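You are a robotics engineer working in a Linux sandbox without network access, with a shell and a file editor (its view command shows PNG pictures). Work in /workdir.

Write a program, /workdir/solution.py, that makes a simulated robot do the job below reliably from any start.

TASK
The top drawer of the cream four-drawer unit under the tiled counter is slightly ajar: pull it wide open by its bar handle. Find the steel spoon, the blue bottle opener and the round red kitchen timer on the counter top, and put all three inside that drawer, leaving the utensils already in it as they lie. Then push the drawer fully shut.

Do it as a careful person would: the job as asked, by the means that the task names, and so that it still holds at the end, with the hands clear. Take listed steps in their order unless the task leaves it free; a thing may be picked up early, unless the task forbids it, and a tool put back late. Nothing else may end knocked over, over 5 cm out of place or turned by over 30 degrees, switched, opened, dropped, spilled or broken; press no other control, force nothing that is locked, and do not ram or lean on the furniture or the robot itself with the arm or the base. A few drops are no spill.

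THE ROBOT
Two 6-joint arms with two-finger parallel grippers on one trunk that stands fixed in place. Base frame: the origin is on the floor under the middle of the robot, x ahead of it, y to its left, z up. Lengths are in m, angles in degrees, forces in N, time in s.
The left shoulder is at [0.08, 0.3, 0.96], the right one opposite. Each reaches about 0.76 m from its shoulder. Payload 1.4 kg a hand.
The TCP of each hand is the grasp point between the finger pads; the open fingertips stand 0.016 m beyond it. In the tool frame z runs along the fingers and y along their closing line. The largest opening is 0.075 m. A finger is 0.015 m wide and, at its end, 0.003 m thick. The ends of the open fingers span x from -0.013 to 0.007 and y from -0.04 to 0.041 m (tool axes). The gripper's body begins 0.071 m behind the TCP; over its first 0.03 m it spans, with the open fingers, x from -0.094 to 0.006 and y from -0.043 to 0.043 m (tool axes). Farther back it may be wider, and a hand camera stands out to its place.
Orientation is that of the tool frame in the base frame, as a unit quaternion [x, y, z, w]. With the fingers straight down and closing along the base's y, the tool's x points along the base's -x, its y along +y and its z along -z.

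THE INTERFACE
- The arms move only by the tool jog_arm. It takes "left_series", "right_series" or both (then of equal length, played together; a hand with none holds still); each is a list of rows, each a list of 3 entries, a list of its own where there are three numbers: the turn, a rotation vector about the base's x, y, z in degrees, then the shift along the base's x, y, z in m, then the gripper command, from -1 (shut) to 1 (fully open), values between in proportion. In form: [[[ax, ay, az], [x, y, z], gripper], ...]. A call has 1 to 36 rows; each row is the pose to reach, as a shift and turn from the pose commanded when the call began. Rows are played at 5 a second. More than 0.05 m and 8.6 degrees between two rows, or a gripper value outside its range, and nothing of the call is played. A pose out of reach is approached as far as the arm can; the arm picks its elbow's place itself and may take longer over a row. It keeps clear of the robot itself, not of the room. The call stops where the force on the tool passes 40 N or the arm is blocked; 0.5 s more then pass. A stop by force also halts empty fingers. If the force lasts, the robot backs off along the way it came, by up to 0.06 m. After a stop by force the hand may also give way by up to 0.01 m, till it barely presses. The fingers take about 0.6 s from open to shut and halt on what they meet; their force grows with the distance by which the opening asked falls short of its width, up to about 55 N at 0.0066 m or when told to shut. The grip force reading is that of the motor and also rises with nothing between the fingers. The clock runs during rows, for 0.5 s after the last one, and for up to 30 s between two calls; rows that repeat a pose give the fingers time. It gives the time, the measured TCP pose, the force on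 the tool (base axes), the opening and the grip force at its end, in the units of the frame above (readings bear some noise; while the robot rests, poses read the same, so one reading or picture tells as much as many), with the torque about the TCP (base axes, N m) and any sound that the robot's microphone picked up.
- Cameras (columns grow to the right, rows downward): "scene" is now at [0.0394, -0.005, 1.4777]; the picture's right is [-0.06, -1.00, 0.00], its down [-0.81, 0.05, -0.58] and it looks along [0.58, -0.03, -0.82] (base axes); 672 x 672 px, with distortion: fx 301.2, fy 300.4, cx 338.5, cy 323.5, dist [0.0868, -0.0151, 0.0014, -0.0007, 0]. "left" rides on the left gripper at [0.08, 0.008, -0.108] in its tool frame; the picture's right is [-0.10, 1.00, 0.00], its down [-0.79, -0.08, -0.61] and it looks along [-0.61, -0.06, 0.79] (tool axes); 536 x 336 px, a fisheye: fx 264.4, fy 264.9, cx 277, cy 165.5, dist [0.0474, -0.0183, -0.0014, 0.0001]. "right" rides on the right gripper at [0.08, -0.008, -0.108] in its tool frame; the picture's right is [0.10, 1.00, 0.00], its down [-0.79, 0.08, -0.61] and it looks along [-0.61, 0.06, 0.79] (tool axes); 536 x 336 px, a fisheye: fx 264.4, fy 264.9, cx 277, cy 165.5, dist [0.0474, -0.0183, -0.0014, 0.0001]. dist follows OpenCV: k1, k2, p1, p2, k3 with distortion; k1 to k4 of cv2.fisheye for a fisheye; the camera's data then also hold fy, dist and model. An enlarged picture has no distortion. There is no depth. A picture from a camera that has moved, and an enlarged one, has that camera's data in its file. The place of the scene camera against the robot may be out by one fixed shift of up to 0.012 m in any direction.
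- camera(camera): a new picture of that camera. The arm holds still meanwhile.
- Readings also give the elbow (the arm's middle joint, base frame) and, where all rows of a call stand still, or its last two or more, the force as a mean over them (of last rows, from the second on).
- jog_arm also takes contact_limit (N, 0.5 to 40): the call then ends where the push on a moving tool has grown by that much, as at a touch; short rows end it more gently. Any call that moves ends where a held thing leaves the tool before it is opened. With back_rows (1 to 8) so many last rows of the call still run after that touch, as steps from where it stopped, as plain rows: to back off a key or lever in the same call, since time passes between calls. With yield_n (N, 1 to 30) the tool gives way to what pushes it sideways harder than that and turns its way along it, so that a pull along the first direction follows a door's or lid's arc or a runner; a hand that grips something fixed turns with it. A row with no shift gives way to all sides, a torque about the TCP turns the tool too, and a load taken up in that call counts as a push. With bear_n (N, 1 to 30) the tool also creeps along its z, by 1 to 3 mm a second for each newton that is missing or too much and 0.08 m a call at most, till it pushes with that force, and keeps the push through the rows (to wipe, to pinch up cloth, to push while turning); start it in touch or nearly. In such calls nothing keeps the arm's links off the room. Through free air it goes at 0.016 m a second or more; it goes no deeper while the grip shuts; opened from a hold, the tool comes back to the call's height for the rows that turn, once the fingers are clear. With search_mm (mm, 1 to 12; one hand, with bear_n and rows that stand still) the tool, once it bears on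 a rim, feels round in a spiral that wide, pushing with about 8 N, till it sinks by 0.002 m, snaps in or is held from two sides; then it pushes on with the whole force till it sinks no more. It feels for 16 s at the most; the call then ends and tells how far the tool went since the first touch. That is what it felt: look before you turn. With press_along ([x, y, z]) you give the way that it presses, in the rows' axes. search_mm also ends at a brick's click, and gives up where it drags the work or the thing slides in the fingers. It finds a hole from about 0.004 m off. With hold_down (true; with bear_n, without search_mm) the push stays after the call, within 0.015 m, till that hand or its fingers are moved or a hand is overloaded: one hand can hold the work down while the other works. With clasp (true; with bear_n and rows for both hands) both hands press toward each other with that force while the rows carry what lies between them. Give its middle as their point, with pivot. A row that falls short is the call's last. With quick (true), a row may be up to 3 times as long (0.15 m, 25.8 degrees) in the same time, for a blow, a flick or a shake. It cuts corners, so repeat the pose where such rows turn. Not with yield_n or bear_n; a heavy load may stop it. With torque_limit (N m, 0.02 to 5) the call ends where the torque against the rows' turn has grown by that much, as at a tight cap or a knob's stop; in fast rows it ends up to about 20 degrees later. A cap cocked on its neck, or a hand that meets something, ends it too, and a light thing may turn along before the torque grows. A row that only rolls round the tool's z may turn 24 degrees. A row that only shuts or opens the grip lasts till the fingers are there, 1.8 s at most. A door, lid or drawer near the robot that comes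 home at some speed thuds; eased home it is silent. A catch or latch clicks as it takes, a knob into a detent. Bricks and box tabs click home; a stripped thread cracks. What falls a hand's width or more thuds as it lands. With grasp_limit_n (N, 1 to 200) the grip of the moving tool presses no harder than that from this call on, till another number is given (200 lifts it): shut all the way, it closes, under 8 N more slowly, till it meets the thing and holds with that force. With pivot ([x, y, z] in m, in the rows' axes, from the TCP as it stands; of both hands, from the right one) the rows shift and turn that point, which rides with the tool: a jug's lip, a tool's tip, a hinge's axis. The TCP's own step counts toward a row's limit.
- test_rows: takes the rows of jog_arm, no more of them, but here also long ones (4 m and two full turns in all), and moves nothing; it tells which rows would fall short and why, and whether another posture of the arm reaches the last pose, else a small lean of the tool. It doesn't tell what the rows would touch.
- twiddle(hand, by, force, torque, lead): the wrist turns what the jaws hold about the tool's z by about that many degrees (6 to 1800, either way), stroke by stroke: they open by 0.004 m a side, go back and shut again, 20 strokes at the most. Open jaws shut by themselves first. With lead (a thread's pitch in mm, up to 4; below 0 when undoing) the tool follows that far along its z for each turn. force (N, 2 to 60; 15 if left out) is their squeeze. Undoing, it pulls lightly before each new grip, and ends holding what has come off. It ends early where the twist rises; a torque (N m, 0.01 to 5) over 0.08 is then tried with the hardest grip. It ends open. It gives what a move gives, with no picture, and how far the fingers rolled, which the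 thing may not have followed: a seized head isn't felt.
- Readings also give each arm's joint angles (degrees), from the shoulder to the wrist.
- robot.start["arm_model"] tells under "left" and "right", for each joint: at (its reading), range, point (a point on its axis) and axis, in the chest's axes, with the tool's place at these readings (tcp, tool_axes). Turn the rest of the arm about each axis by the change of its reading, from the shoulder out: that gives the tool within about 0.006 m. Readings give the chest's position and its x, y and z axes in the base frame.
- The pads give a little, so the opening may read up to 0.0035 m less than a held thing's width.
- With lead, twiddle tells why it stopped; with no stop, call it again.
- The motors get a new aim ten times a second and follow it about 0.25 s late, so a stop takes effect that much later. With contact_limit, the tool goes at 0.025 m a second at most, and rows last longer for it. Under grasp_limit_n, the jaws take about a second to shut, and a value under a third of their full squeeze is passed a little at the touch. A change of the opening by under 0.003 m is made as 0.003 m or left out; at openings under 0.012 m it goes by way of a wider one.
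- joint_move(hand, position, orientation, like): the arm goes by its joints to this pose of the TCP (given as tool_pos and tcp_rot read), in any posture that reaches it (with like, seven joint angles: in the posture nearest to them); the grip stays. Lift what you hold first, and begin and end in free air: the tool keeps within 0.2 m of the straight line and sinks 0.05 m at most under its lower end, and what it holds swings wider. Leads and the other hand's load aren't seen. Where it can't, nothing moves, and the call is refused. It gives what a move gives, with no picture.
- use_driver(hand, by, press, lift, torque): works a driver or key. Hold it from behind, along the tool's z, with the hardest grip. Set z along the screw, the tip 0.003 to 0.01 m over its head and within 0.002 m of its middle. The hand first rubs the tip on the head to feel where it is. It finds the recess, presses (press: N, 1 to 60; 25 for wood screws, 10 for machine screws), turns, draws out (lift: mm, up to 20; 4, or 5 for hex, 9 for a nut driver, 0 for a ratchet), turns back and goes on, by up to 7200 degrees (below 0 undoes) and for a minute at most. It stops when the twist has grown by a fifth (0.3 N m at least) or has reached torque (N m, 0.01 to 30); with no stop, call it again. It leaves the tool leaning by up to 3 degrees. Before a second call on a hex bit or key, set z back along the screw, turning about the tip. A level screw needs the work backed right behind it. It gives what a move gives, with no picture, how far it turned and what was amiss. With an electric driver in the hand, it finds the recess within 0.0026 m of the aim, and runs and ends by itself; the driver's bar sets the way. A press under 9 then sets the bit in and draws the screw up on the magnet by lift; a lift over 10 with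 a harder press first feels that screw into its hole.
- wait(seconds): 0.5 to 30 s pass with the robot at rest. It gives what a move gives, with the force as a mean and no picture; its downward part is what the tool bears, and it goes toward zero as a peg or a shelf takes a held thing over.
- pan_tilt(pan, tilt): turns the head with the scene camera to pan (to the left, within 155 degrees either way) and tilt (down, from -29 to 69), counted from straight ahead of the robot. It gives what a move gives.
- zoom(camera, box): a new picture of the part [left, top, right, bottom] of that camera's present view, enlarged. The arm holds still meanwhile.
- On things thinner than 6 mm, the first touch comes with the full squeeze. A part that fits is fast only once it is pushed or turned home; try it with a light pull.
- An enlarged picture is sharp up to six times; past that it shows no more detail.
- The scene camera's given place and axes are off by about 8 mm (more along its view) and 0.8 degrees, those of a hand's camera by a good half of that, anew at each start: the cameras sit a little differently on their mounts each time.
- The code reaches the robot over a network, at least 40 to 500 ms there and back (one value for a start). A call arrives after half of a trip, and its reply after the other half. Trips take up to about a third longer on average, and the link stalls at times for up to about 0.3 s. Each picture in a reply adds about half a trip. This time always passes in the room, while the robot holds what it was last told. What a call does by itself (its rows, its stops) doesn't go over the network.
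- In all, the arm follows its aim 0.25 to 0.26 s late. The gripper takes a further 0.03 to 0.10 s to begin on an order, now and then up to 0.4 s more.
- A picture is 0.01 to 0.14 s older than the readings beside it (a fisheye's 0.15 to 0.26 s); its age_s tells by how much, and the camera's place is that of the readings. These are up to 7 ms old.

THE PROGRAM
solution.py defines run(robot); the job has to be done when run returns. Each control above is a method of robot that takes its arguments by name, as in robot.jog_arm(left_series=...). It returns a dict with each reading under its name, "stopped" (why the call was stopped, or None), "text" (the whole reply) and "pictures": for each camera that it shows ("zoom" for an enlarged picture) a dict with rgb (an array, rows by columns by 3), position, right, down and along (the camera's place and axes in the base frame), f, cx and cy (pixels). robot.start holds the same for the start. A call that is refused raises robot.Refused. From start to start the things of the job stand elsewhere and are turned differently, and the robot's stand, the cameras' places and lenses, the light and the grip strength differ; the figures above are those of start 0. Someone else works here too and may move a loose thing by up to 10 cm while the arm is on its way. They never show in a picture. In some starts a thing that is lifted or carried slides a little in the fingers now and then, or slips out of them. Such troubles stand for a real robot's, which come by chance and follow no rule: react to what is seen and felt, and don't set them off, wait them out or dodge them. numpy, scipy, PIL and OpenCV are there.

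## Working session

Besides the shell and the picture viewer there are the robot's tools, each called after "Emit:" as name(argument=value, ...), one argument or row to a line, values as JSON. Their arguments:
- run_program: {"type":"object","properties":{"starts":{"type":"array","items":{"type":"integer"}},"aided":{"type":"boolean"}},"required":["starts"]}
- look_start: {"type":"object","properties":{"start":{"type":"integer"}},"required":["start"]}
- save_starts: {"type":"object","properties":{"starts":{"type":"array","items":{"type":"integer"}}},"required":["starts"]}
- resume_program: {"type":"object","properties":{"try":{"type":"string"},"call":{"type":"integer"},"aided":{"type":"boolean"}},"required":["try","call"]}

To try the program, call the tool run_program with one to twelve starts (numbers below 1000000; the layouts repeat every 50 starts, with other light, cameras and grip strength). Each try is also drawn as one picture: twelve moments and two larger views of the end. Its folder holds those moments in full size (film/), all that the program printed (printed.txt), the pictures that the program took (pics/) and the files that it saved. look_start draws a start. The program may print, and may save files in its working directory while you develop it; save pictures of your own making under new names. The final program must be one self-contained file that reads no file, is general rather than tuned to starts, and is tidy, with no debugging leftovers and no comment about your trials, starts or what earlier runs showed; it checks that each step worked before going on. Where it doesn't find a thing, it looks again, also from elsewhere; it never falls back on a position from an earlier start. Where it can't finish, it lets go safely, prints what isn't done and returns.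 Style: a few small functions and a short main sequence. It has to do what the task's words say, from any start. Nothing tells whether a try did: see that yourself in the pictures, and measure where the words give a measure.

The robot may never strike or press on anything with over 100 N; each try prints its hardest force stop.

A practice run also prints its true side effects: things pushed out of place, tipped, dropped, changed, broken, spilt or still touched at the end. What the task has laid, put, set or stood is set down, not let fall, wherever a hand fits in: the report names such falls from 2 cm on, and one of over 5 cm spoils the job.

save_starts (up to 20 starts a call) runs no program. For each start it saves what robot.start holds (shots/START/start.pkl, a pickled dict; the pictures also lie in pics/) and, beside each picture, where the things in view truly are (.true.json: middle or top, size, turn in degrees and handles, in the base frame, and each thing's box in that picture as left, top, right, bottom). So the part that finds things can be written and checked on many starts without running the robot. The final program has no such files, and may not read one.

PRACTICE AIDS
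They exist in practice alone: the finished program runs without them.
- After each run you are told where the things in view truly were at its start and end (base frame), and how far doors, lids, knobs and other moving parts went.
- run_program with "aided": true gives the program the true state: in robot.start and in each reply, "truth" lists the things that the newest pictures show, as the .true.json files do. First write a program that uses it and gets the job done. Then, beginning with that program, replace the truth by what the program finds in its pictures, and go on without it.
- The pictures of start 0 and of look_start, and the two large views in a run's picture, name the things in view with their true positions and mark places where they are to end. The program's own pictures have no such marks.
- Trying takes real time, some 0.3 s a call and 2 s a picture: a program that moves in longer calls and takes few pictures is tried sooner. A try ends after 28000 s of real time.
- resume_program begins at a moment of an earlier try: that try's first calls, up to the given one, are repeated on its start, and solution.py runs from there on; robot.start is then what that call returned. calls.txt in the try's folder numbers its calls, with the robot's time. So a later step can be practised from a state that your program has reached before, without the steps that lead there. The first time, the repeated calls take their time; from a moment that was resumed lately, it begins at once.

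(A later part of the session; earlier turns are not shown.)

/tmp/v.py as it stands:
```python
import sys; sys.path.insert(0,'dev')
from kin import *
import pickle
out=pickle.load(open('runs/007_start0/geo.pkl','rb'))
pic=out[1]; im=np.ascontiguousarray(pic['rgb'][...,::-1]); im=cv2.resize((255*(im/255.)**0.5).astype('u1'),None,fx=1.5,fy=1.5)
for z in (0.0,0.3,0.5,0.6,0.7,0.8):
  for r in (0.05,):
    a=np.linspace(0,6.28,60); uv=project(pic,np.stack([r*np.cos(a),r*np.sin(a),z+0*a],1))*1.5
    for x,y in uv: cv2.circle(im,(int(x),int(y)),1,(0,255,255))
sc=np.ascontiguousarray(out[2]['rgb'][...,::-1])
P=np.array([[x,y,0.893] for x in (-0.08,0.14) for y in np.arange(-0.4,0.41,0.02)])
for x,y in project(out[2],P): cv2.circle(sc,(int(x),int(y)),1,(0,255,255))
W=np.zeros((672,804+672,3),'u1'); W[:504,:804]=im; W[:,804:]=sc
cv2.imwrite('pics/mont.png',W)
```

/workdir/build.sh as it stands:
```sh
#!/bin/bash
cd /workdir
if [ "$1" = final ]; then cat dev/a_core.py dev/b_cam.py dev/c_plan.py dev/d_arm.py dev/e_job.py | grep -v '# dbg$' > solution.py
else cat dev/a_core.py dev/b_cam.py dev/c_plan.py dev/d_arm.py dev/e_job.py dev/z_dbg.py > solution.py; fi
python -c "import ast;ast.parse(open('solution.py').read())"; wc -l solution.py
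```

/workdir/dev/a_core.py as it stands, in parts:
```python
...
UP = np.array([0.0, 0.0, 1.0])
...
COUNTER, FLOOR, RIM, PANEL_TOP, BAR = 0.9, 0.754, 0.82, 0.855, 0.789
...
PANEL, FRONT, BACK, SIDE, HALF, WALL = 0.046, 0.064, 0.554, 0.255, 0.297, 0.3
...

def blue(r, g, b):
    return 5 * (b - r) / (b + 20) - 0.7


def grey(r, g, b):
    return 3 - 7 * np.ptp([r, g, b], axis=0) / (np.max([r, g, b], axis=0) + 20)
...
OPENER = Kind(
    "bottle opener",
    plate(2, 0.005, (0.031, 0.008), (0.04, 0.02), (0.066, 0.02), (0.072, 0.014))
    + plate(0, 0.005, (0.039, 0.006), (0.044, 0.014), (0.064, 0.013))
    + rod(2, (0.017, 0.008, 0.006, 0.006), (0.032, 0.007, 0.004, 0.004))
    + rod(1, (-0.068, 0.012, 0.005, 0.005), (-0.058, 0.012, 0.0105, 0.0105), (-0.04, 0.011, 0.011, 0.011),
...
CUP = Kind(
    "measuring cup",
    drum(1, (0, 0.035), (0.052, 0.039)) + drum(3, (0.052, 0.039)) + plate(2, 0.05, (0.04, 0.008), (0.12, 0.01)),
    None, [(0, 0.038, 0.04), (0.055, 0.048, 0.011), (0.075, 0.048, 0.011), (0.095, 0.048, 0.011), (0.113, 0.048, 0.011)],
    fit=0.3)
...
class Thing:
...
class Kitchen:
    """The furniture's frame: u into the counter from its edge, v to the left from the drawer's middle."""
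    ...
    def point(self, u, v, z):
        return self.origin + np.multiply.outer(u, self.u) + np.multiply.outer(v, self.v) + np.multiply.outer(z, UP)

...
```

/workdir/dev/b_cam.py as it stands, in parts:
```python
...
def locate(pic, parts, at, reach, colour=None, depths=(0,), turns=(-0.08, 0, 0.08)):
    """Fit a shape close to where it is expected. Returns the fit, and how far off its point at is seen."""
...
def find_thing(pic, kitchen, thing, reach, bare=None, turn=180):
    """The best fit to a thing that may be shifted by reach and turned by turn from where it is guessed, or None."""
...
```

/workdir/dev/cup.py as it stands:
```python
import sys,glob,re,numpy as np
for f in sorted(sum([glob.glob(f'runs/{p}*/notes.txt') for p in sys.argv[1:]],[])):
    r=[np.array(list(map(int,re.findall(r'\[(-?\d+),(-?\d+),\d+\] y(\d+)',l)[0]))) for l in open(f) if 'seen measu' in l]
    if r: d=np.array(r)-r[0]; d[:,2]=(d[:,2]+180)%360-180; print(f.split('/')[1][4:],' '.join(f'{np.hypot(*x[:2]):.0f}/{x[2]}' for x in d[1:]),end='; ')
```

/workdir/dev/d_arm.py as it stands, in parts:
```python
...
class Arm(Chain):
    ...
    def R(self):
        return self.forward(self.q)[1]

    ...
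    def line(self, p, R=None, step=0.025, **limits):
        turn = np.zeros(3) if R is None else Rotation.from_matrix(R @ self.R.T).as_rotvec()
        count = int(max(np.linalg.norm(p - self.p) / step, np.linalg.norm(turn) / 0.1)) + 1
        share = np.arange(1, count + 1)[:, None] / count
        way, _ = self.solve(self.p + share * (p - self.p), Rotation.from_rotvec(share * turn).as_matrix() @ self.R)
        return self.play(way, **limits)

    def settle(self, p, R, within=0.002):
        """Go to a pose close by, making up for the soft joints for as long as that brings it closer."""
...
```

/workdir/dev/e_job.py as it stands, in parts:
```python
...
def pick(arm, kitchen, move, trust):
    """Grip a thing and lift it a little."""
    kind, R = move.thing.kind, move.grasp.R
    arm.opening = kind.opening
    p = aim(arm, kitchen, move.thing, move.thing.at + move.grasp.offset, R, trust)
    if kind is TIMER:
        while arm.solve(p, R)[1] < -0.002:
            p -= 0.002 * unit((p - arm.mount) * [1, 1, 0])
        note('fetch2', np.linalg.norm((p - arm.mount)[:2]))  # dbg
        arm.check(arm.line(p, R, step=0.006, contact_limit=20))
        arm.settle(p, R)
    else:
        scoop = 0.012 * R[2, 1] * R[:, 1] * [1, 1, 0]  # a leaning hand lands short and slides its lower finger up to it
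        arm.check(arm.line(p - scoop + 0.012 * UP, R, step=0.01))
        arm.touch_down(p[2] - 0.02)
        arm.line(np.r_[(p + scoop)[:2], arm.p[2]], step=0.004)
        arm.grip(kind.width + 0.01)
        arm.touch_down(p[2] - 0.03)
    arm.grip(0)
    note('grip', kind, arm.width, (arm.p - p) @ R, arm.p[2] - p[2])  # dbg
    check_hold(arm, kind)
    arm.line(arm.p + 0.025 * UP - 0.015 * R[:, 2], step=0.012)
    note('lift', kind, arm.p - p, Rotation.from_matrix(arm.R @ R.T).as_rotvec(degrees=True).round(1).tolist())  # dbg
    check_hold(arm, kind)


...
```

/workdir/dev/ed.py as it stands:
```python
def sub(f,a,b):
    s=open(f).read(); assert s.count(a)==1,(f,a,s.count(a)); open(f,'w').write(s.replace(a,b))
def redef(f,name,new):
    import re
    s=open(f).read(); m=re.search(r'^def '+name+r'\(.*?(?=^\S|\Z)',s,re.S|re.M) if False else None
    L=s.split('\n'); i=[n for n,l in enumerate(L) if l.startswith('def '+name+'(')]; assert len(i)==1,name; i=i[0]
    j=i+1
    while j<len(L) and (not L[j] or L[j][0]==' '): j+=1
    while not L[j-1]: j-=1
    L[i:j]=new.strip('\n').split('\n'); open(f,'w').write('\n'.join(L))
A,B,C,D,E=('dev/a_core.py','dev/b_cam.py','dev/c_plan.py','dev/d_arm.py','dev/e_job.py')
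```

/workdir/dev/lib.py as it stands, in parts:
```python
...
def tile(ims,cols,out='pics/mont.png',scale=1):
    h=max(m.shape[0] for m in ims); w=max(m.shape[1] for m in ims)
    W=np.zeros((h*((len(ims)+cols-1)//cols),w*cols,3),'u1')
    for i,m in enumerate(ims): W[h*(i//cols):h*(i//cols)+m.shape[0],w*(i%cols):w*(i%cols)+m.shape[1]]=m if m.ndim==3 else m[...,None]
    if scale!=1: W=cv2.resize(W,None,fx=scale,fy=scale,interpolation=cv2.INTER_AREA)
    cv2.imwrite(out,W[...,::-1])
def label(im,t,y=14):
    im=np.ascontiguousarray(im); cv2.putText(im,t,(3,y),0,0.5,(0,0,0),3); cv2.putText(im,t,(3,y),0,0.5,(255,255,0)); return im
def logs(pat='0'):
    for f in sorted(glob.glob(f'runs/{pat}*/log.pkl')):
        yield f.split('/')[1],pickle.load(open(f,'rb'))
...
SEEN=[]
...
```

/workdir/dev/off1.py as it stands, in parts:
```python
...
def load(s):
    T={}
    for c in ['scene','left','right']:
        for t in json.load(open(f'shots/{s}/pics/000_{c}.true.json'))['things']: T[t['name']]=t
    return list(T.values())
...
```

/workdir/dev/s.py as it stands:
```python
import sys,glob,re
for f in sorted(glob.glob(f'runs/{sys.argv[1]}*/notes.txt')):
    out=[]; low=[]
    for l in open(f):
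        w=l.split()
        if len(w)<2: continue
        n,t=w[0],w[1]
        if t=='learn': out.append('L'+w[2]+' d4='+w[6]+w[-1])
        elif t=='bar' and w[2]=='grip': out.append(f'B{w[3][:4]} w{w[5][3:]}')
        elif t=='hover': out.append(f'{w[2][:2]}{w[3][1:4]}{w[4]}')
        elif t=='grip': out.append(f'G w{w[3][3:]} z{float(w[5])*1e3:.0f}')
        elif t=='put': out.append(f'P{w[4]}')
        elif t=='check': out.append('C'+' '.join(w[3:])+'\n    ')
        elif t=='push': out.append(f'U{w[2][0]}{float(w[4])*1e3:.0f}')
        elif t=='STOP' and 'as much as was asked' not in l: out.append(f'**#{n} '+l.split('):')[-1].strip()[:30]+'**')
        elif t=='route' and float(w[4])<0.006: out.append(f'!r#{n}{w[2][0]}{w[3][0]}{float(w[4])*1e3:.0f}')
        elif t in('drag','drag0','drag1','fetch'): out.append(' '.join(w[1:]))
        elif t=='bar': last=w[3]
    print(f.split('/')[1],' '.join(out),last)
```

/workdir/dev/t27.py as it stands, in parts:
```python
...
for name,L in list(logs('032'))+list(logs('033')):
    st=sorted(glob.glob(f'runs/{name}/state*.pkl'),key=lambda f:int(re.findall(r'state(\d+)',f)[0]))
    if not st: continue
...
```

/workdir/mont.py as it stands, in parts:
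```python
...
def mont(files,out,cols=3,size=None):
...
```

```bash
cd /workdir; python dev/s.py 039 | cut -c1-420; python dev/cup.py 039; echo; grep -h lift runs/039*/notes.txt | cut -d' ' -f3- | tr '\n' ';'; cat dev/v.py dev/v2.py
```

```text
039_start119 B0.23 w12 L5 d4=1.0,[1,2,3,2,1] sp.49[1,-9,0] sp.05[-19,8,6] sp.58[-3,-8,2] sp.56[-1,0,0] G w07 z-6 P[3,2,-3] C[356,-195] [1,4] 0
     bo.37[-1,5,0] bo.37[0,0,0] G w19 z-3 P[5,8,14] C[156,-195] [-8,4] -2
     ti.48[-4,-2,10] ti.43[0,0,-1] G w61 z1 ti.46[-10,3,11] P[4,4,0] C[148,-83] [3,-5] -55
     B0.26 w12 Ur-10 Ur-10 [16,-2,789]
039_start120 B0.15 w12 L6 d4=2.8,[2,0,0,3,3,1] sp.56[-3,-4,-1] sp.54[-2,0,0] G w08 z-4 P[3,3,-4] C[164,-147] [-2,-4] -3
     bo.40[-4,-1,2] bo.35[2,-3,-1] G w20 z-4 !r#97rb1 P[6,6,-4] C[108,77] [-9,3] -3
     ti.53[-3,1,3] ti.53[-6,-1,4] G w61 z-0 ti.14[7,1,24] P[0,0,3] C[116,-59] [1,-5] 44
     B0.16 w11 Ul-9 Ul-8 [18,-5,789]
039_start121 B0.12 w12 L6 d4=3.0,[1,1,0,3,0,2] sp.59[-5,-2,1] sp.19[3,-3,0] sp.61[-5,-1,1] sp.62[1,0,0] G w07 z-4 P[1,3,-3] C[172,-115] [2,2] 4
     bo.44[-1,3,0] bo.47[0,1,0] G w18 z-3 P[1,2,-1] C[124,-155] [2,2] 3
     ti.55[1,0,3] ti.48[0,0,1] G w61 z-3 ti.45[-13,1,8] P[3,2,3] C[332,-211] [2,-11] -46
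     B0.17 w12 Ul6 Ul6 [9,-2,789]
039_start122 B0.27 w11 L6 d4=0.8,[3,2,3,3,2,3] sp.54[6,0,-1] sp.44[1,0,0] G w08 z-2 P[3,5,0] C[116,-107] [4,12] -3
     bo.31[-4,-1,1] bo.29[-4,0,1] G w18 z-5 !r#101rb-11 P[3,4,1] C[172,-115] [-4,-7] 0
     ti.61[1,0,0] ti.57[-2,0,2] G w61 z0 ti.41[-4,3,3] P[2,1,-1] C[348,-211] [2,-1] -54
     B0.13 w10 Ur-13 Ur-14 [16,4,789]
039_start123 B0.26 w12 L5 d4=1.4,[1,1,1,1,1] sp.61[-3,0,0] sp.62[0,0,0] G w07 z-4 P[6,9,5] C[156,-67] [10,20] -12
     bo.28[1,0,-1] bo.21[0,0,0] G w18 z-0 !r#94rb4 P[5,4,1] C[404,-163] [6,11] -2
     ti.52[5,1,-4] ti.42[0,2,1] G w61 z1 ti.42[-5,-2,3] P[4,7,5] C[140,-187] [2,13] -44
     B0.22 w12 Ul-12 Ul-11 [15,-2,789]
039_start124 B0.09 w12 L5 d4=2.7,[1,2,1,1,1] sp.46[1,0,0] sp.49[-1,-1,0] G w07 z-3 **#61 the held thing left the tool; ** sp.57[-2,-1,0] sp.48[0,0,0] G w08 z-4 P[2,1,-4] C[340,-203] [-2,2] 0
     bo.43[1,-1,0] bo.43[0,0,0] G w18 z-4 P[2,6,1] C[156,-195] [-3,6] -2
     ti.58[5,2,-3] ti.56[0,0,1] G w61 z1 ti.48[-2,0,11] P[3,5,9] C[156,-75] [1,10] -45
     B0.22 w12 Ur-17 Ur-17 [14,5,789]
039_start125 B0.17 w12 L5 d4=-0.6,[2,1,1,3,2] sp.47[-2,6,0] sp.50[-1,0,0] G w09 z-3 P[0,-2,12] C[156,-195] [-7,-3] -3
     bo.06[0,-6,0] bo.02[-2,-1,1] bo.04[-5,-6,2] bo.06[-2,-6,1] bo.02[0,-1,0] bo.04[-4,-5,2] bo.00[2,-1,-1] bo.04[-5,-6,2] bo.00[2,0,-1] bo.06[-2,-6,1] bo.02[0,-1,0] G w17 z-5 !r#167rb-9 P[9,11,3] C[140,-99] [-5,15] 0
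     ti.52[-6,-2,3] ti.49[-1,-1,2] G w61 z-4 ti.48[-8,0,0] P[4,1,-5] C[348,-211] [-2,0] -45
     B0.23 w11 Ur-4 Ur-4 [8,0,789]
039_start126 B0.18 w00 B0.21 w12 L4 d4=0.4,[38,5,1,2] sp.55[-6,-12,3] sp.52[-2,-3,1] G w07 z-8 P[2,5,-3] !r#78rN2 C[164,-187] [-7,-2] -3
     bo.24[3,11,-1] bo.17[0,1,0] G w21 z-3 !r#99rb4 P[4,1,-7] !r#113rN2 C[404,-163] [-2,8] 2
     ti.54[-1,-6,11] ti.44[-3,-1,3] G w61 z-7 !r#129rt-3 ti.23[-23,1,7] P[-1,1,59] ti.27[-4,-1,3] P[2,3,46] ti.26[-5,0,2] P[5,1,-4] !r#170rN2 ti.56[-7,-11,5] ti.60[-1,0,1] G w61 z-2 ti.45[-14,0,8] P[9,6,-5] !r#206rN2 C[348,-211] [-3,0] -45
     B0.20 w12 Ul15 Ul16 [19,-1,789]
039_start127 B0.06 w12 L6 d4=-0.2,[1,2,3,4,3,4] sp.53[-14,2,2] sp.48[-2,-2,1] G w08 z-2 P[1,2,-1] C[164,-139] [0,-1] 0
     bo.31[-3,2,1] bo.00[-12,7,2] bo.36[-7,4,2] bo.37[-3,-2,0] G w19 z-2 P[3,5,0] C[124,-99] [0,7] 0
     ti.57[-3,-4,0] ti.60[-1,1,0] G w61 z-4 ti.42[1,-1,-6] P[0,1,-3] C[348,-211] [-2,3] -55
     B0.11 w12 Ul-4 Ul-4 [18,-3,789]
039_start128 B0.16 w00 B0.12 w12 L6 d4=-1.0,[1,1,1,4,2,1] sp.67[-4,-3,1] sp.68[-1,0,0] G w07 z-4 P[1,1,0] C[172,-115] [-2,-1] 0
     bo.30[-4,-1,1] bo.30[-1,0,0] G w19 z-2 P[1,2,3] C[124,-147] [-7,-2] 2
     ti.52[-1,-3,3] ti.42[-2,-1,2] G w61 z2 ti.45[-2,2,5] P[8,5,1] C[340,-211] [-1,11] -46
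     B0.14 w12 Ul3 Ul3 [9,1,789]
start119 1/0 1/0 1/0 1/0; start120 1/0 1/0 1/0; start121 0/0 0/0 0/0 0/0; start122 0/0 1/0 0/0; start123 0/0 0/0 0/0; start124 0/0 0/0 0/1 0/1; start125 0/0 0/0 0/0 0/0 0/0 0/0 0/0 0/0; start126 0/0 0/0 0/0 0/0; start127 0/0 0/0 0/0 0/0; start128 0/0 0/0 0/0; 
spoon [-5,1,16] [0.2, 0.4, 0.1];bottl [-7,0,22] [-0.1, 0.8, 0.1];timer [-14,-4,13] [-0.8, 3.3, 0.1];spoon [-2,2,22] [0.7, 1.0, 0.3];bottl [-12,-1,14] [0.2, 1.3, -0.2];timer [-6,2,28] [0.1, 1.1, -0.0];spoon [-5,2,19] [0.3, 0.9, -0.0];bottl [-1,-1,25] [-0.3, -0.1, 0.0];timer [-13,-1,18] [-0.1, 2.5, -0.5];spoon [-9,2,13] [0.1, 1.6, 0.1];bottl [-7,-1,-2] [-0.1, 1.4, -0.0];timer [-8,-3,31] [-0.3, 1.5, -0.5];spoon [-5,3,16] [1.0, 0.9, 0.1];bottl [-8,4,19] [-0.2, 1.3, 0.0];timer [-16,-2,7] [-0.9, 3.8, 0.2];spoon [-3,3,26] [-0.7, 0.0, 0.3];spoon [-2,3,22] [-0.3, -0.1, 0.4];bottl [-4,1,21] [-0.1, 0.3, -0.1];timer [-11,-3,24] [-0.4, 2.2, -0.2];spoon [-5,3,24] [0.5, 0.7, -0.1];bottl [-11,-4,0] [-0.1, 1.3, -0.2];timer [-13,-1,18] [-0.2, 2.8, -0.4];spoon [-6,0,14] [0.4, 0.6, -0.2];bottl [-8,2,19] [-0.4, 0.9, -0.1];timer [-17,-6,2] [-0.9, 4.3, -0.3];timer [-7,-4,30] [-0.3, 1.8, -0.5];spoon [-4,5,23] [0.6, 0.9, 0.3];bottl [-6,0,22] [-0.1, 0.4, -0.0];timer [-9,-4,26] [-0.5, 2.0, -0.3];spoon [-7,1,16] [-0.0, 1.7, -0.2];bottl [-5,-1,23] [0.2, -0.0, -0.0];timer [-10,-1,18] [-0.0, 2.7, -0.4];# usage: v.py run n1 n2 ... | hover | all
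exec(open('dev/lib.py').read())
ims=[]
for n,L in logs(sys.argv[1]):
    for e in L:
        if str(e['n']) in sys.argv[2:] or ('hover' in sys.argv and 'kind' in e) or e.get('kind','--')[:2] in sys.argv[2:]:
            im=e['pic']['rgb'].copy(); t=f"{n[4:]} #{e['n']}"
            for pic,parts,fit in e.get('draw',[]): draw(im,pic,parts); t+=f' {fit:.2f}'
            ims.append(label(im,t))
tile(ims,3,scale=0.8 if ims[0].shape[0]>400 else 1)
exec(open('dev/lib.py').read())
ims=[]
for arg in sys.argv[1:]:
    run,ns=arg.split(':')
    for n,L in logs(run):
        for e in L:
            if str(e['n']) in ns.split(','):
                im=e['pic']['rgb'].copy(); t=f"{n[4:]} #{e['n']}"
                for pic,parts,fit in e.get('draw',[]): draw(im,pic,parts); t+=f' {fit:.2f}'
                ims.append(label(im,t))
tile(ims,3,scale=0.8 if ims[0].shape[0]>400 else 1)
```

```bash
cd /workdir; python dev/v.py 039_start125 bo; python - <<'EOF'
from PIL import Image
im=Image.open('/workdir/pics/mont.png'); print(im.size); im.crop((0,0,im.size[0],672)).save('/workdir/pics/m2.png')
EOF
```

```text
(1608, 1344)
```

View /workdir/pics/m2.png

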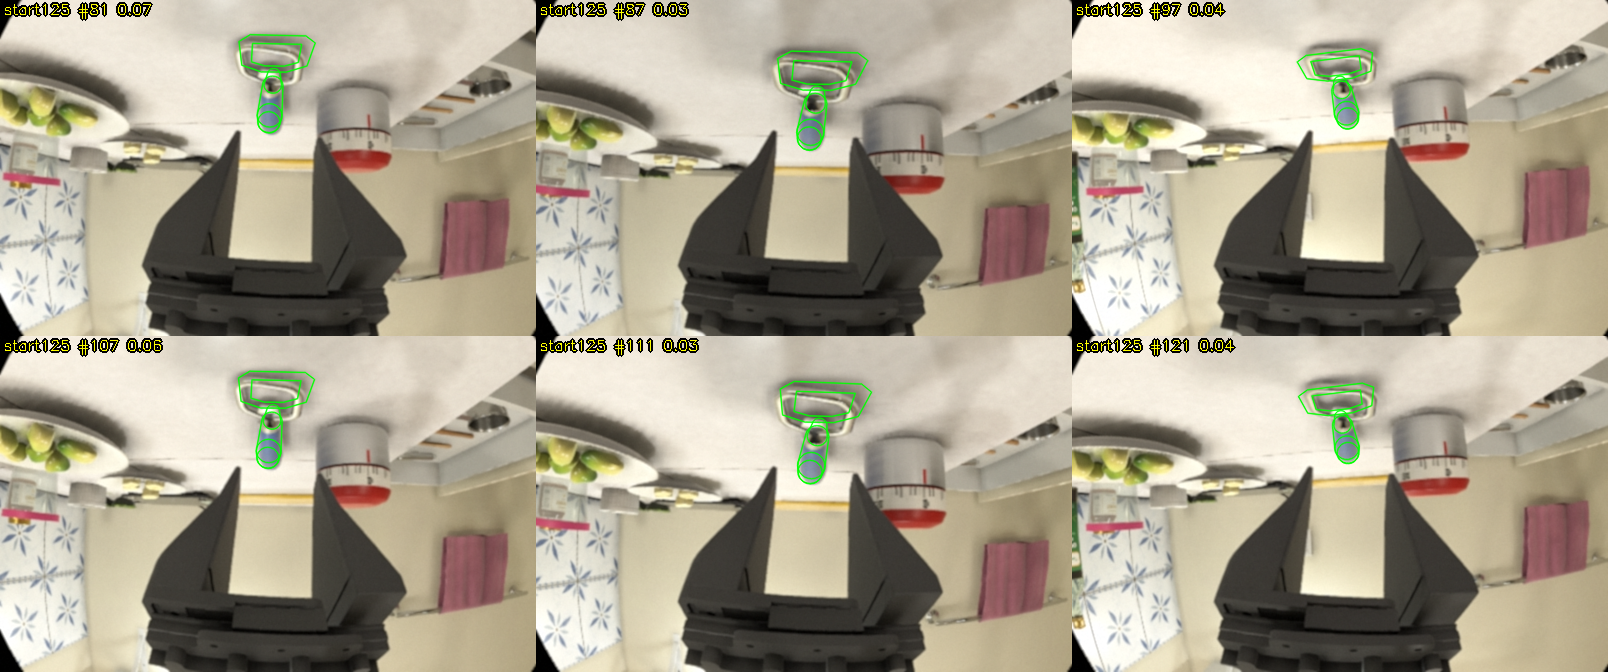

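```bash
cd /workdir; cat dev/lib.py; cat > dev/t31.py <<'EOF'
exec(open('dev/lib.py').read())
def note(*a): pass
def blue2(r,g,b):
    c=(b-r)/(b+20); return 5*(c-np.median(c))-0.7
def blue3(r,g,b):
    c=(b-r)/(b+20); return 6*(c-np.median(c))-0.6
for run in sys.argv[1:]:
  for n,L in logs(run):
    out=[]
    for e in L:
        if e.get('kind')=='bottle opener':
            pic,parts,fit=e['draw'][0]
            at=np.concatenate([p for p,_ in parts[-1:]]).mean(0)
            res=[locate(pic,parts,at,0.015,c) for c in (blue,blue2,blue3)]
            out.append('/'.join(f'{f*100:.0f}' for f,s in res)+('*%.0f'%(np.linalg.norm(res[2][1])*1e3) if np.linalg.norm(res[2][1])>0.004 else ''))
    print(n,' '.join(out),flush=True)
EOF
python dev/t31.py 039 038 037 033
```

```text
import sys,pickle,glob,re,time
for f in ('a_core','b_cam','truth'): exec(open(f'dev/{f}.py').read())
def tile(ims,cols,out='pics/mont.png',scale=1):
    h=max(m.shape[0] for m in ims); w=max(m.shape[1] for m in ims)
    W=np.zeros((h*((len(ims)+cols-1)//cols),w*cols,3),'u1')
    for i,m in enumerate(ims): W[h*(i//cols):h*(i//cols)+m.shape[0],w*(i%cols):w*(i%cols)+m.shape[1]]=m if m.ndim==3 else m[...,None]
    if scale!=1: W=cv2.resize(W,None,fx=scale,fy=scale,interpolation=cv2.INTER_AREA)
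    cv2.imwrite(out,W[...,::-1])
def label(im,t,y=14):
    im=np.ascontiguousarray(im); cv2.putText(im,t,(3,y),0,0.5,(0,0,0),3); cv2.putText(im,t,(3,y),0,0.5,(255,255,0)); return im
def logs(pat='0'):
    for f in sorted(glob.glob(f'runs/{pat}*/log.pkl')):
        yield f.split('/')[1],pickle.load(open(f,'rb'))
def gridrect(pic,o,a,b,ra,rb,res=0.0003,g=0.01):
    A=np.arange(*ra,res); B=np.arange(*rb,res)
    uv=project(pic,o+A[None,:,None]*a+B[:,None,None]*b).astype('f4')
    im=cv2.remap(np.ascontiguousarray(pic['rgb']),uv[...,0],uv[...,1],cv2.INTER_CUBIC)
    for k in np.arange(np.ceil(ra[0]/g),ra[1]/g):
        x=min(int((k*g-ra[0])/res),im.shape[1]-1); im[::4,x]=(255,0,255); cv2.putText(im,f'{k*g*100:.0f}',(x+2,12),0,0.35,(255,0,255))
    for k in np.arange(np.ceil(rb[0]/g),rb[1]/g):
        y=min(int((k*g-rb[0])/res),im.shape[0]-1); im[y,::4]=(255,0,255); cv2.putText(im,f'{k*g*100:.0f}',(2,y+12),0,0.35,(255,0,255))
    return im
def draw(im,pic,parts,c=(0,255,0)):
    for pts,_ in parts: cv2.polylines(im,[cv2.convexHull(np.int32(16*project(pic,pts)))],True,c,1,cv2.LINE_AA,4)

SEEN=[]
def seen(kind,fit,thing,pic): SEEN.append((kind.name,fit,thing))
NOTES=[]
def note(*a): NOTES.append(a)
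039_start119 38/38/40 38/38/40
039_start120 38/40/42 34/36/40
039_start121 45/50/51 47/53/54
039_start122 34/35/36 31/33/35
039_start123 29/43/45 21/41/44
039_start124 45/49/48 43/49/49
039_start125 7/16/20 3/11/15*4 5/15/21 7/15/19 3/10/14 4/15/20 1/8/15 4/15/20 1/7/13 7/15/19 2/9/14
039_start126 27/35/38 17/28/33
039_start127 33/40/40 0/0/0*9 38/40/40 39/43/43
039_start128 32/32/33 31/31/31
038_start105 18/23/25 12/19/21
038_start109 22/27/30 20/27/30
038_start111 26/30/31 23/30/31
038_start112 28/33/34 26/30/32
038_start113 41/45/46 40/44/45
038_start114 41/39/43 40/38/42
038_start115 47/46/48 46/45/47 52/51/53 48/47/49
038_start116 19/27/28 15/32/35
038_start117 23/29/31 16/26/28
038_start118 34/34/35 35/35/36
037_start100 17/23/26 14/21/25
037_start101 46/48/50 43/45/49
037_start102 29/31/35 21/25/30
037_start103 41/48/49 40/48/49
037_start104 32/33/33 31/33/34 31/32/32 32/34/35
037_start105 21/26/28 12/19/22*4
037_start106 23/33/36 18/24/27
037_start107 30/33/34 27/32/33
037_start108 39/39/40 34/34/36
037_start81 28/32/33 21/26/29
033_start70 52/55/56 49/52/54
033_start78 38/39/40 41/43/44
033_start79 25/31/35 23/28/32
033_start80 48/48/49 53/52/54
033_start81 32/35/35 27/31/32
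033_start82 19/25/27 28/36/41
033_start83 43/44/45 43/44/45
033_start84 31/37/40 28/35/38
033_start85 46/46/46 44/45/45
033_start86 23/29/32 21/26/30
```

```bash
cd /workdir; cat > dev/t32.py <<'EOF'
exec(open('dev/lib.py').read())
import dataclasses
def blue3(r,g,b):
    c=(b-r)/(b+20); return 6*(c-np.median(c))-0.6
O3=dataclasses.replace(OPENER,colour=blue3)
for run in sys.argv[1:]:
  for n,L in logs(run):
    sts=sorted(glob.glob(f'runs/{n}/state*.pkl'),key=lambda s:int(re.findall(r'state(\d+)',s)[0]))
    S=pickle.load(open(sts[0],'rb')); k=Kitchen(*S['k'][:3])
    th=[(at,y) for nm,at,y in S['things'] if nm=='bottle opener']
    zs=[e for e in L if e['tag']=='zoom' and 'draw' in e]
    out=[]
    # first counter picture, and the drawer picture
    dr,co=zs[0]['pic'],zs[1]['pic']
    for kind in (OPENER,O3):
        r=[]
        for mask in (0,1):
            k.things={CUP:Thing(dataclasses.replace(OPENER),*th[0])} if mask else {}
            find_thing(co,k,Thing(kind,k.point(0.345/2,-0.35,COUNTER),0),(0.345/2,0.31)); r.append(SEEN[-1][1])
        depth=-k.bar_u-FRONT; k.things={}
        find_thing(dr,k,Thing(kind,k.point(-depth/2,0,FLOOR),0),(depth/2,SIDE)); r.append(SEEN[-1][1])
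        out.append(' '.join(f'{x*100:.0f}' for x in r))
    print(n,' | '.join(out),flush=True)
EOF
timeout 560 python dev/t32.py 039 038
```

```text
039_start119 41 4 0 | 47 4 1
039_start120 40 3 0 | 44 3 0
039_start121 42 7 0 | 48 8 5
039_start122 44 5 0 | 43 5 0
039_start123 41 4 0 | 45 5 5
039_start124 43 4 0 | 45 5 1
039_start125 13 3 0 | 17 3 1
039_start126 44 3 0 | 47 3 0
039_start127 35 2 0 | 43 3 0
039_start128 44 5 0 | 45 5 0
038_start105 36 4 0 | 37 4 0
038_start109 36 2 0 | 44 2 1
038_start111 34 4 0 | 39 5 5
038_start112 37 2 0 | 40 4 0
038_start113 44 3 0 | 47 4 0
038_start114 42 5 0 | 43 5 0
038_start115 48 5 0 | 47 6 0
038_start116 37 5 0 | 38 5 0
038_start117 36 3 0 | 39 4 0
038_start118 40 6 0 | 40 6 0
```

```bash
cd /workdir; cat > /tmp/p.py <<'EOF'
exec(open('dev/ed.py').read())
redef(A,'blue','''
def blue(r, g, b):
    coolness = (b - r) / (b + 20)
    return 6 * (coolness - np.median(coolness)) - 0.6
''')
sub(E,'''    arm.line(arm.p + 0.025 * UP - 0.015 * R[:, 2], step=0.012)
''','''    lifted = arm.p + 0.02 * UP - 0.015 * R[:, 2]
    if not arm.line(lifted, R, step=0.012):
        arm.settle(lifted, R, within=0.01)
''')
EOF
python /tmp/p.py; sed -n '/^11[0-9] /,/^175 /p' runs/039_start126/notes.txt | cut -c1-150; grep -E 'sight|learn' runs/039_start126/notes.txt; python dev/v.py 039_start126 ti
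```

```text
110 touch 0.000 [-4,-2,5]
113 route right None 0.002
115 seen bottl 0.315 ([597,23,754] y56)
115 check bottl [404,-163] [-2,8] 2
116 seen timer 0.573 ([646,-100,900] y0)
117 seen measu 0.584 ([482,132,754] y315)
117 seen bottl 0.316 ([597,23,754] y56)
117 seen spoon 0.514 ([400,174,754] y272)
117 packing timer t44 l0 c27 ([464,249,754] y45)
117 route right None 0.017
121 hand right 0.268 [-4,-1,4]
121 hover timer 0.546 [-1,-6,11]
124 hand right 0.258 [-3,-1,3]
124 hover timer 0.440 [-3,-1,3]
124 fetch2 0.629
128 grip timer 0.061 [6,0,5] -0.007
129 lift timer [-17,-6,2] [-0.9, 4.3, -0.3]
129 route right timer -0.003
134 hover timer 0.234 [-23,1,7]
134 route right timer 0.021
140 touch 0.001 [3,2,6]
140 put timer 0.061 [-1,1,59] ([464,260,754] y45)
141 route right timer 0.023
146 hover timer 0.279 [-4,-1,3]
146 route right timer 0.025
153 touch 0.000 [1,0,6]
153 put timer 0.061 [2,3,46] ([452,238,754] y75)
154 route right timer 0.023
159 hover timer 0.269 [-5,0,2]
159 route right timer 0.033
164 touch -0.015 [1,0,1]
165 touch -0.014 [2,1,2]
166 touch -0.000 [2,1,2]
166 put timer 0.061 [5,1,-4] ([574,-161,900] y335)
167 touch 0.000 [2,1,4]
170 route right None 0.002
172 seen timer 0.555 ([557,-163,900] y0)
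173 seen measu 0.589 ([482,132,754] y315)
173 seen bottl 0.313 ([597,23,754] y56)
173 seen spoon 0.512 ([400,174,754] y272)
173 packing timer t24 l0 c29 ([519,22,754] y55)
173 route right None 0.016
177 hand right 0.249 [-3,-1,1]
177 hover timer 0.562 [-7,-11,5]
182 hand right 0.241 [-4,-1,2]
182 hover timer 0.602 [-1,0,1]
182 fetch2 0.523
185 grip timer 0.061 [2,1,2] -0.002
186 lift timer [-7,-4,30] [-0.3, 1.8, -0.5]
186 route right timer 0.023
190 hover timer 0.457 [-14,0,8]
190 route right timer 0.022
198 touch -0.014 [600,-800,100]
199 touch -0.007 [-1,-1,3]
200 touch -0.005 [3,3,1]
201 touch -0.003 [-1,-1,3]
202 touch -0.000 [-1,0,4]
202 put timer 0.061 [9,6,-5] ([519,22,754] y45)
203 touch -0.000 [0,1,4]
206 route right None 0.002
208 seen timer 0.247 ([517,24,754] y0)
208 check timer [348,-211] [-3,0] -45
212 hand left 0.115 [5,0,-10]
216 bar grip 0.207 [13,-7,6] 0.012 [0,-9,3]
218 slid 0.050 0.051 0.012 [-10,4,4]
222 bar 0.611 [-34,-1,789]
225 STOP jog_arm stopped in row 21 (left hand): the force on the tool changed by as much as was asked; the 
225 push left True 0.015 1.759
226 STOP jog_arm stopped in row 3 (left hand): the force on the tool changed by as much as was asked; the c
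226 push left True 0.016 0.701
229 bar 0.556 [19,-1,789]
46 sight measu 0.443 [23,5,30]
46 sight timer 0.502 [9,-27,-3]
46 sight bottl 0.342 [5,-24,0]
46 sight spoon 0.594 [-2,-22,2]
46 learn 4 [0.7, 0.3, -0.0, 0.4, -0.5, -0.1] [4,21,1] [38,5,1,2]
```

View /workdir/pics/mont.png

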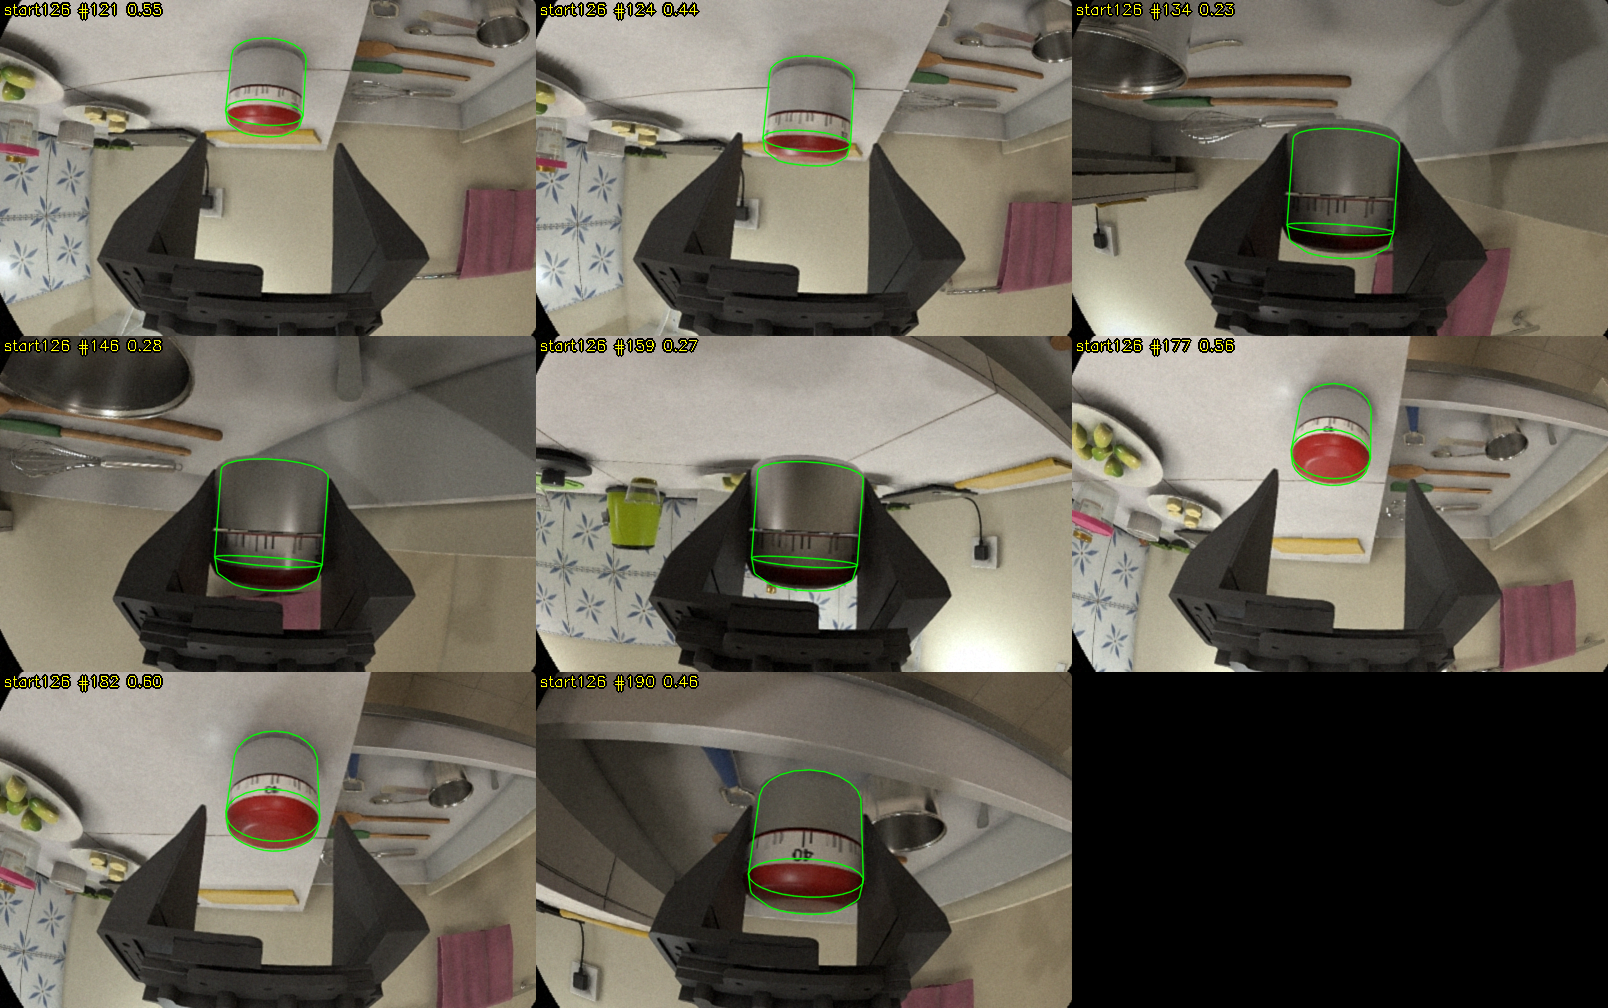

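```bash
cd /workdir; python - <<'EOF'
exec(open('dev/lib.py').read())
for n,L in logs('039_start126'):
    ims=[label(e['pic']['rgb'].copy(),f"#{e['n']}") for e in L if e['tag']=='right' and e['n']<47]
tile(ims,2)
EOF
sed -n '1,30p' runs/039_start126/notes.txt | cut -c1-120
```

```text
7 bar 0.434 [-48,13,789]
11 hand left 0.218 [4,0,-9]
15 bar grip 0.182 [15,-10,7] 0.000 [0,-14,3]
19 hand left 0.211 [5,1,-9]
25 bar grip 0.212 [14,-7,7] 0.012 [0,-14,18]
27 slid 0.465 0.465 0.012 [7,-3,0]
31 bar 0.534 [-447,-2,789]
32 seen measu 0.624 ([482,132,754] y315)
33 seen timer 0.566 ([646,-100,900] y0)
33 seen bottl 0.438 ([578,-200,900] y314)
33 seen spoon 0.667 ([462,-380,900] y234)
36 hand right 0.270 [-4,-1,2]
39 hand right 0.307 [-3,-1,3]
42 hand right 0.269 [-3,-1,2]
45 hand right 0.270 [-3,-1,2]
46 sight measu 0.443 [23,5,30]
46 sight timer 0.502 [9,-27,-3]
46 sight bottl 0.342 [5,-24,0]
46 sight spoon 0.594 [-2,-22,2]
46 learn 4 [0.7, 0.3, -0.0, 0.4, -0.5, -0.1] [4,21,1] [38,5,1,2]
47 seen timer 0.566 ([646,-100,900] y0)
47 seen bottl 0.440 ([578,-200,900] y314)
47 seen spoon 0.664 ([462,-380,900] y234)
48 seen measu 0.617 ([482,132,754] y315)
49 packing timer t44 l0 c27 ([464,249,754] y55) bottl t35 l0 c20 ([592,16,754] y55) spoon t20 l-10 c21 ([407,170,754] y2
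49 route right None 0.010
53 hover spoon 0.550 [-6,-12,3]
56 hover spoon 0.527 [-2,-3,1]
58 touch -0.017 [-1,0,2]
59 touch -0.004 [1,-1,4]
```

View /workdir/pics/mont.png

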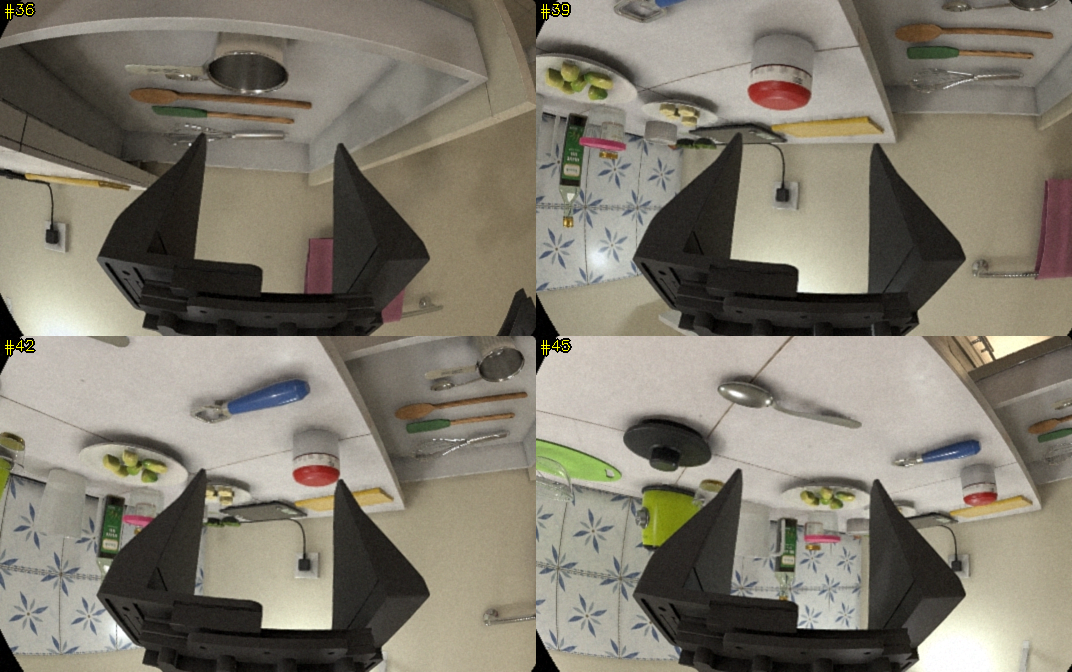

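```bash
cd /workdir; ./build.sh
```

```text
1364 solution.py
```

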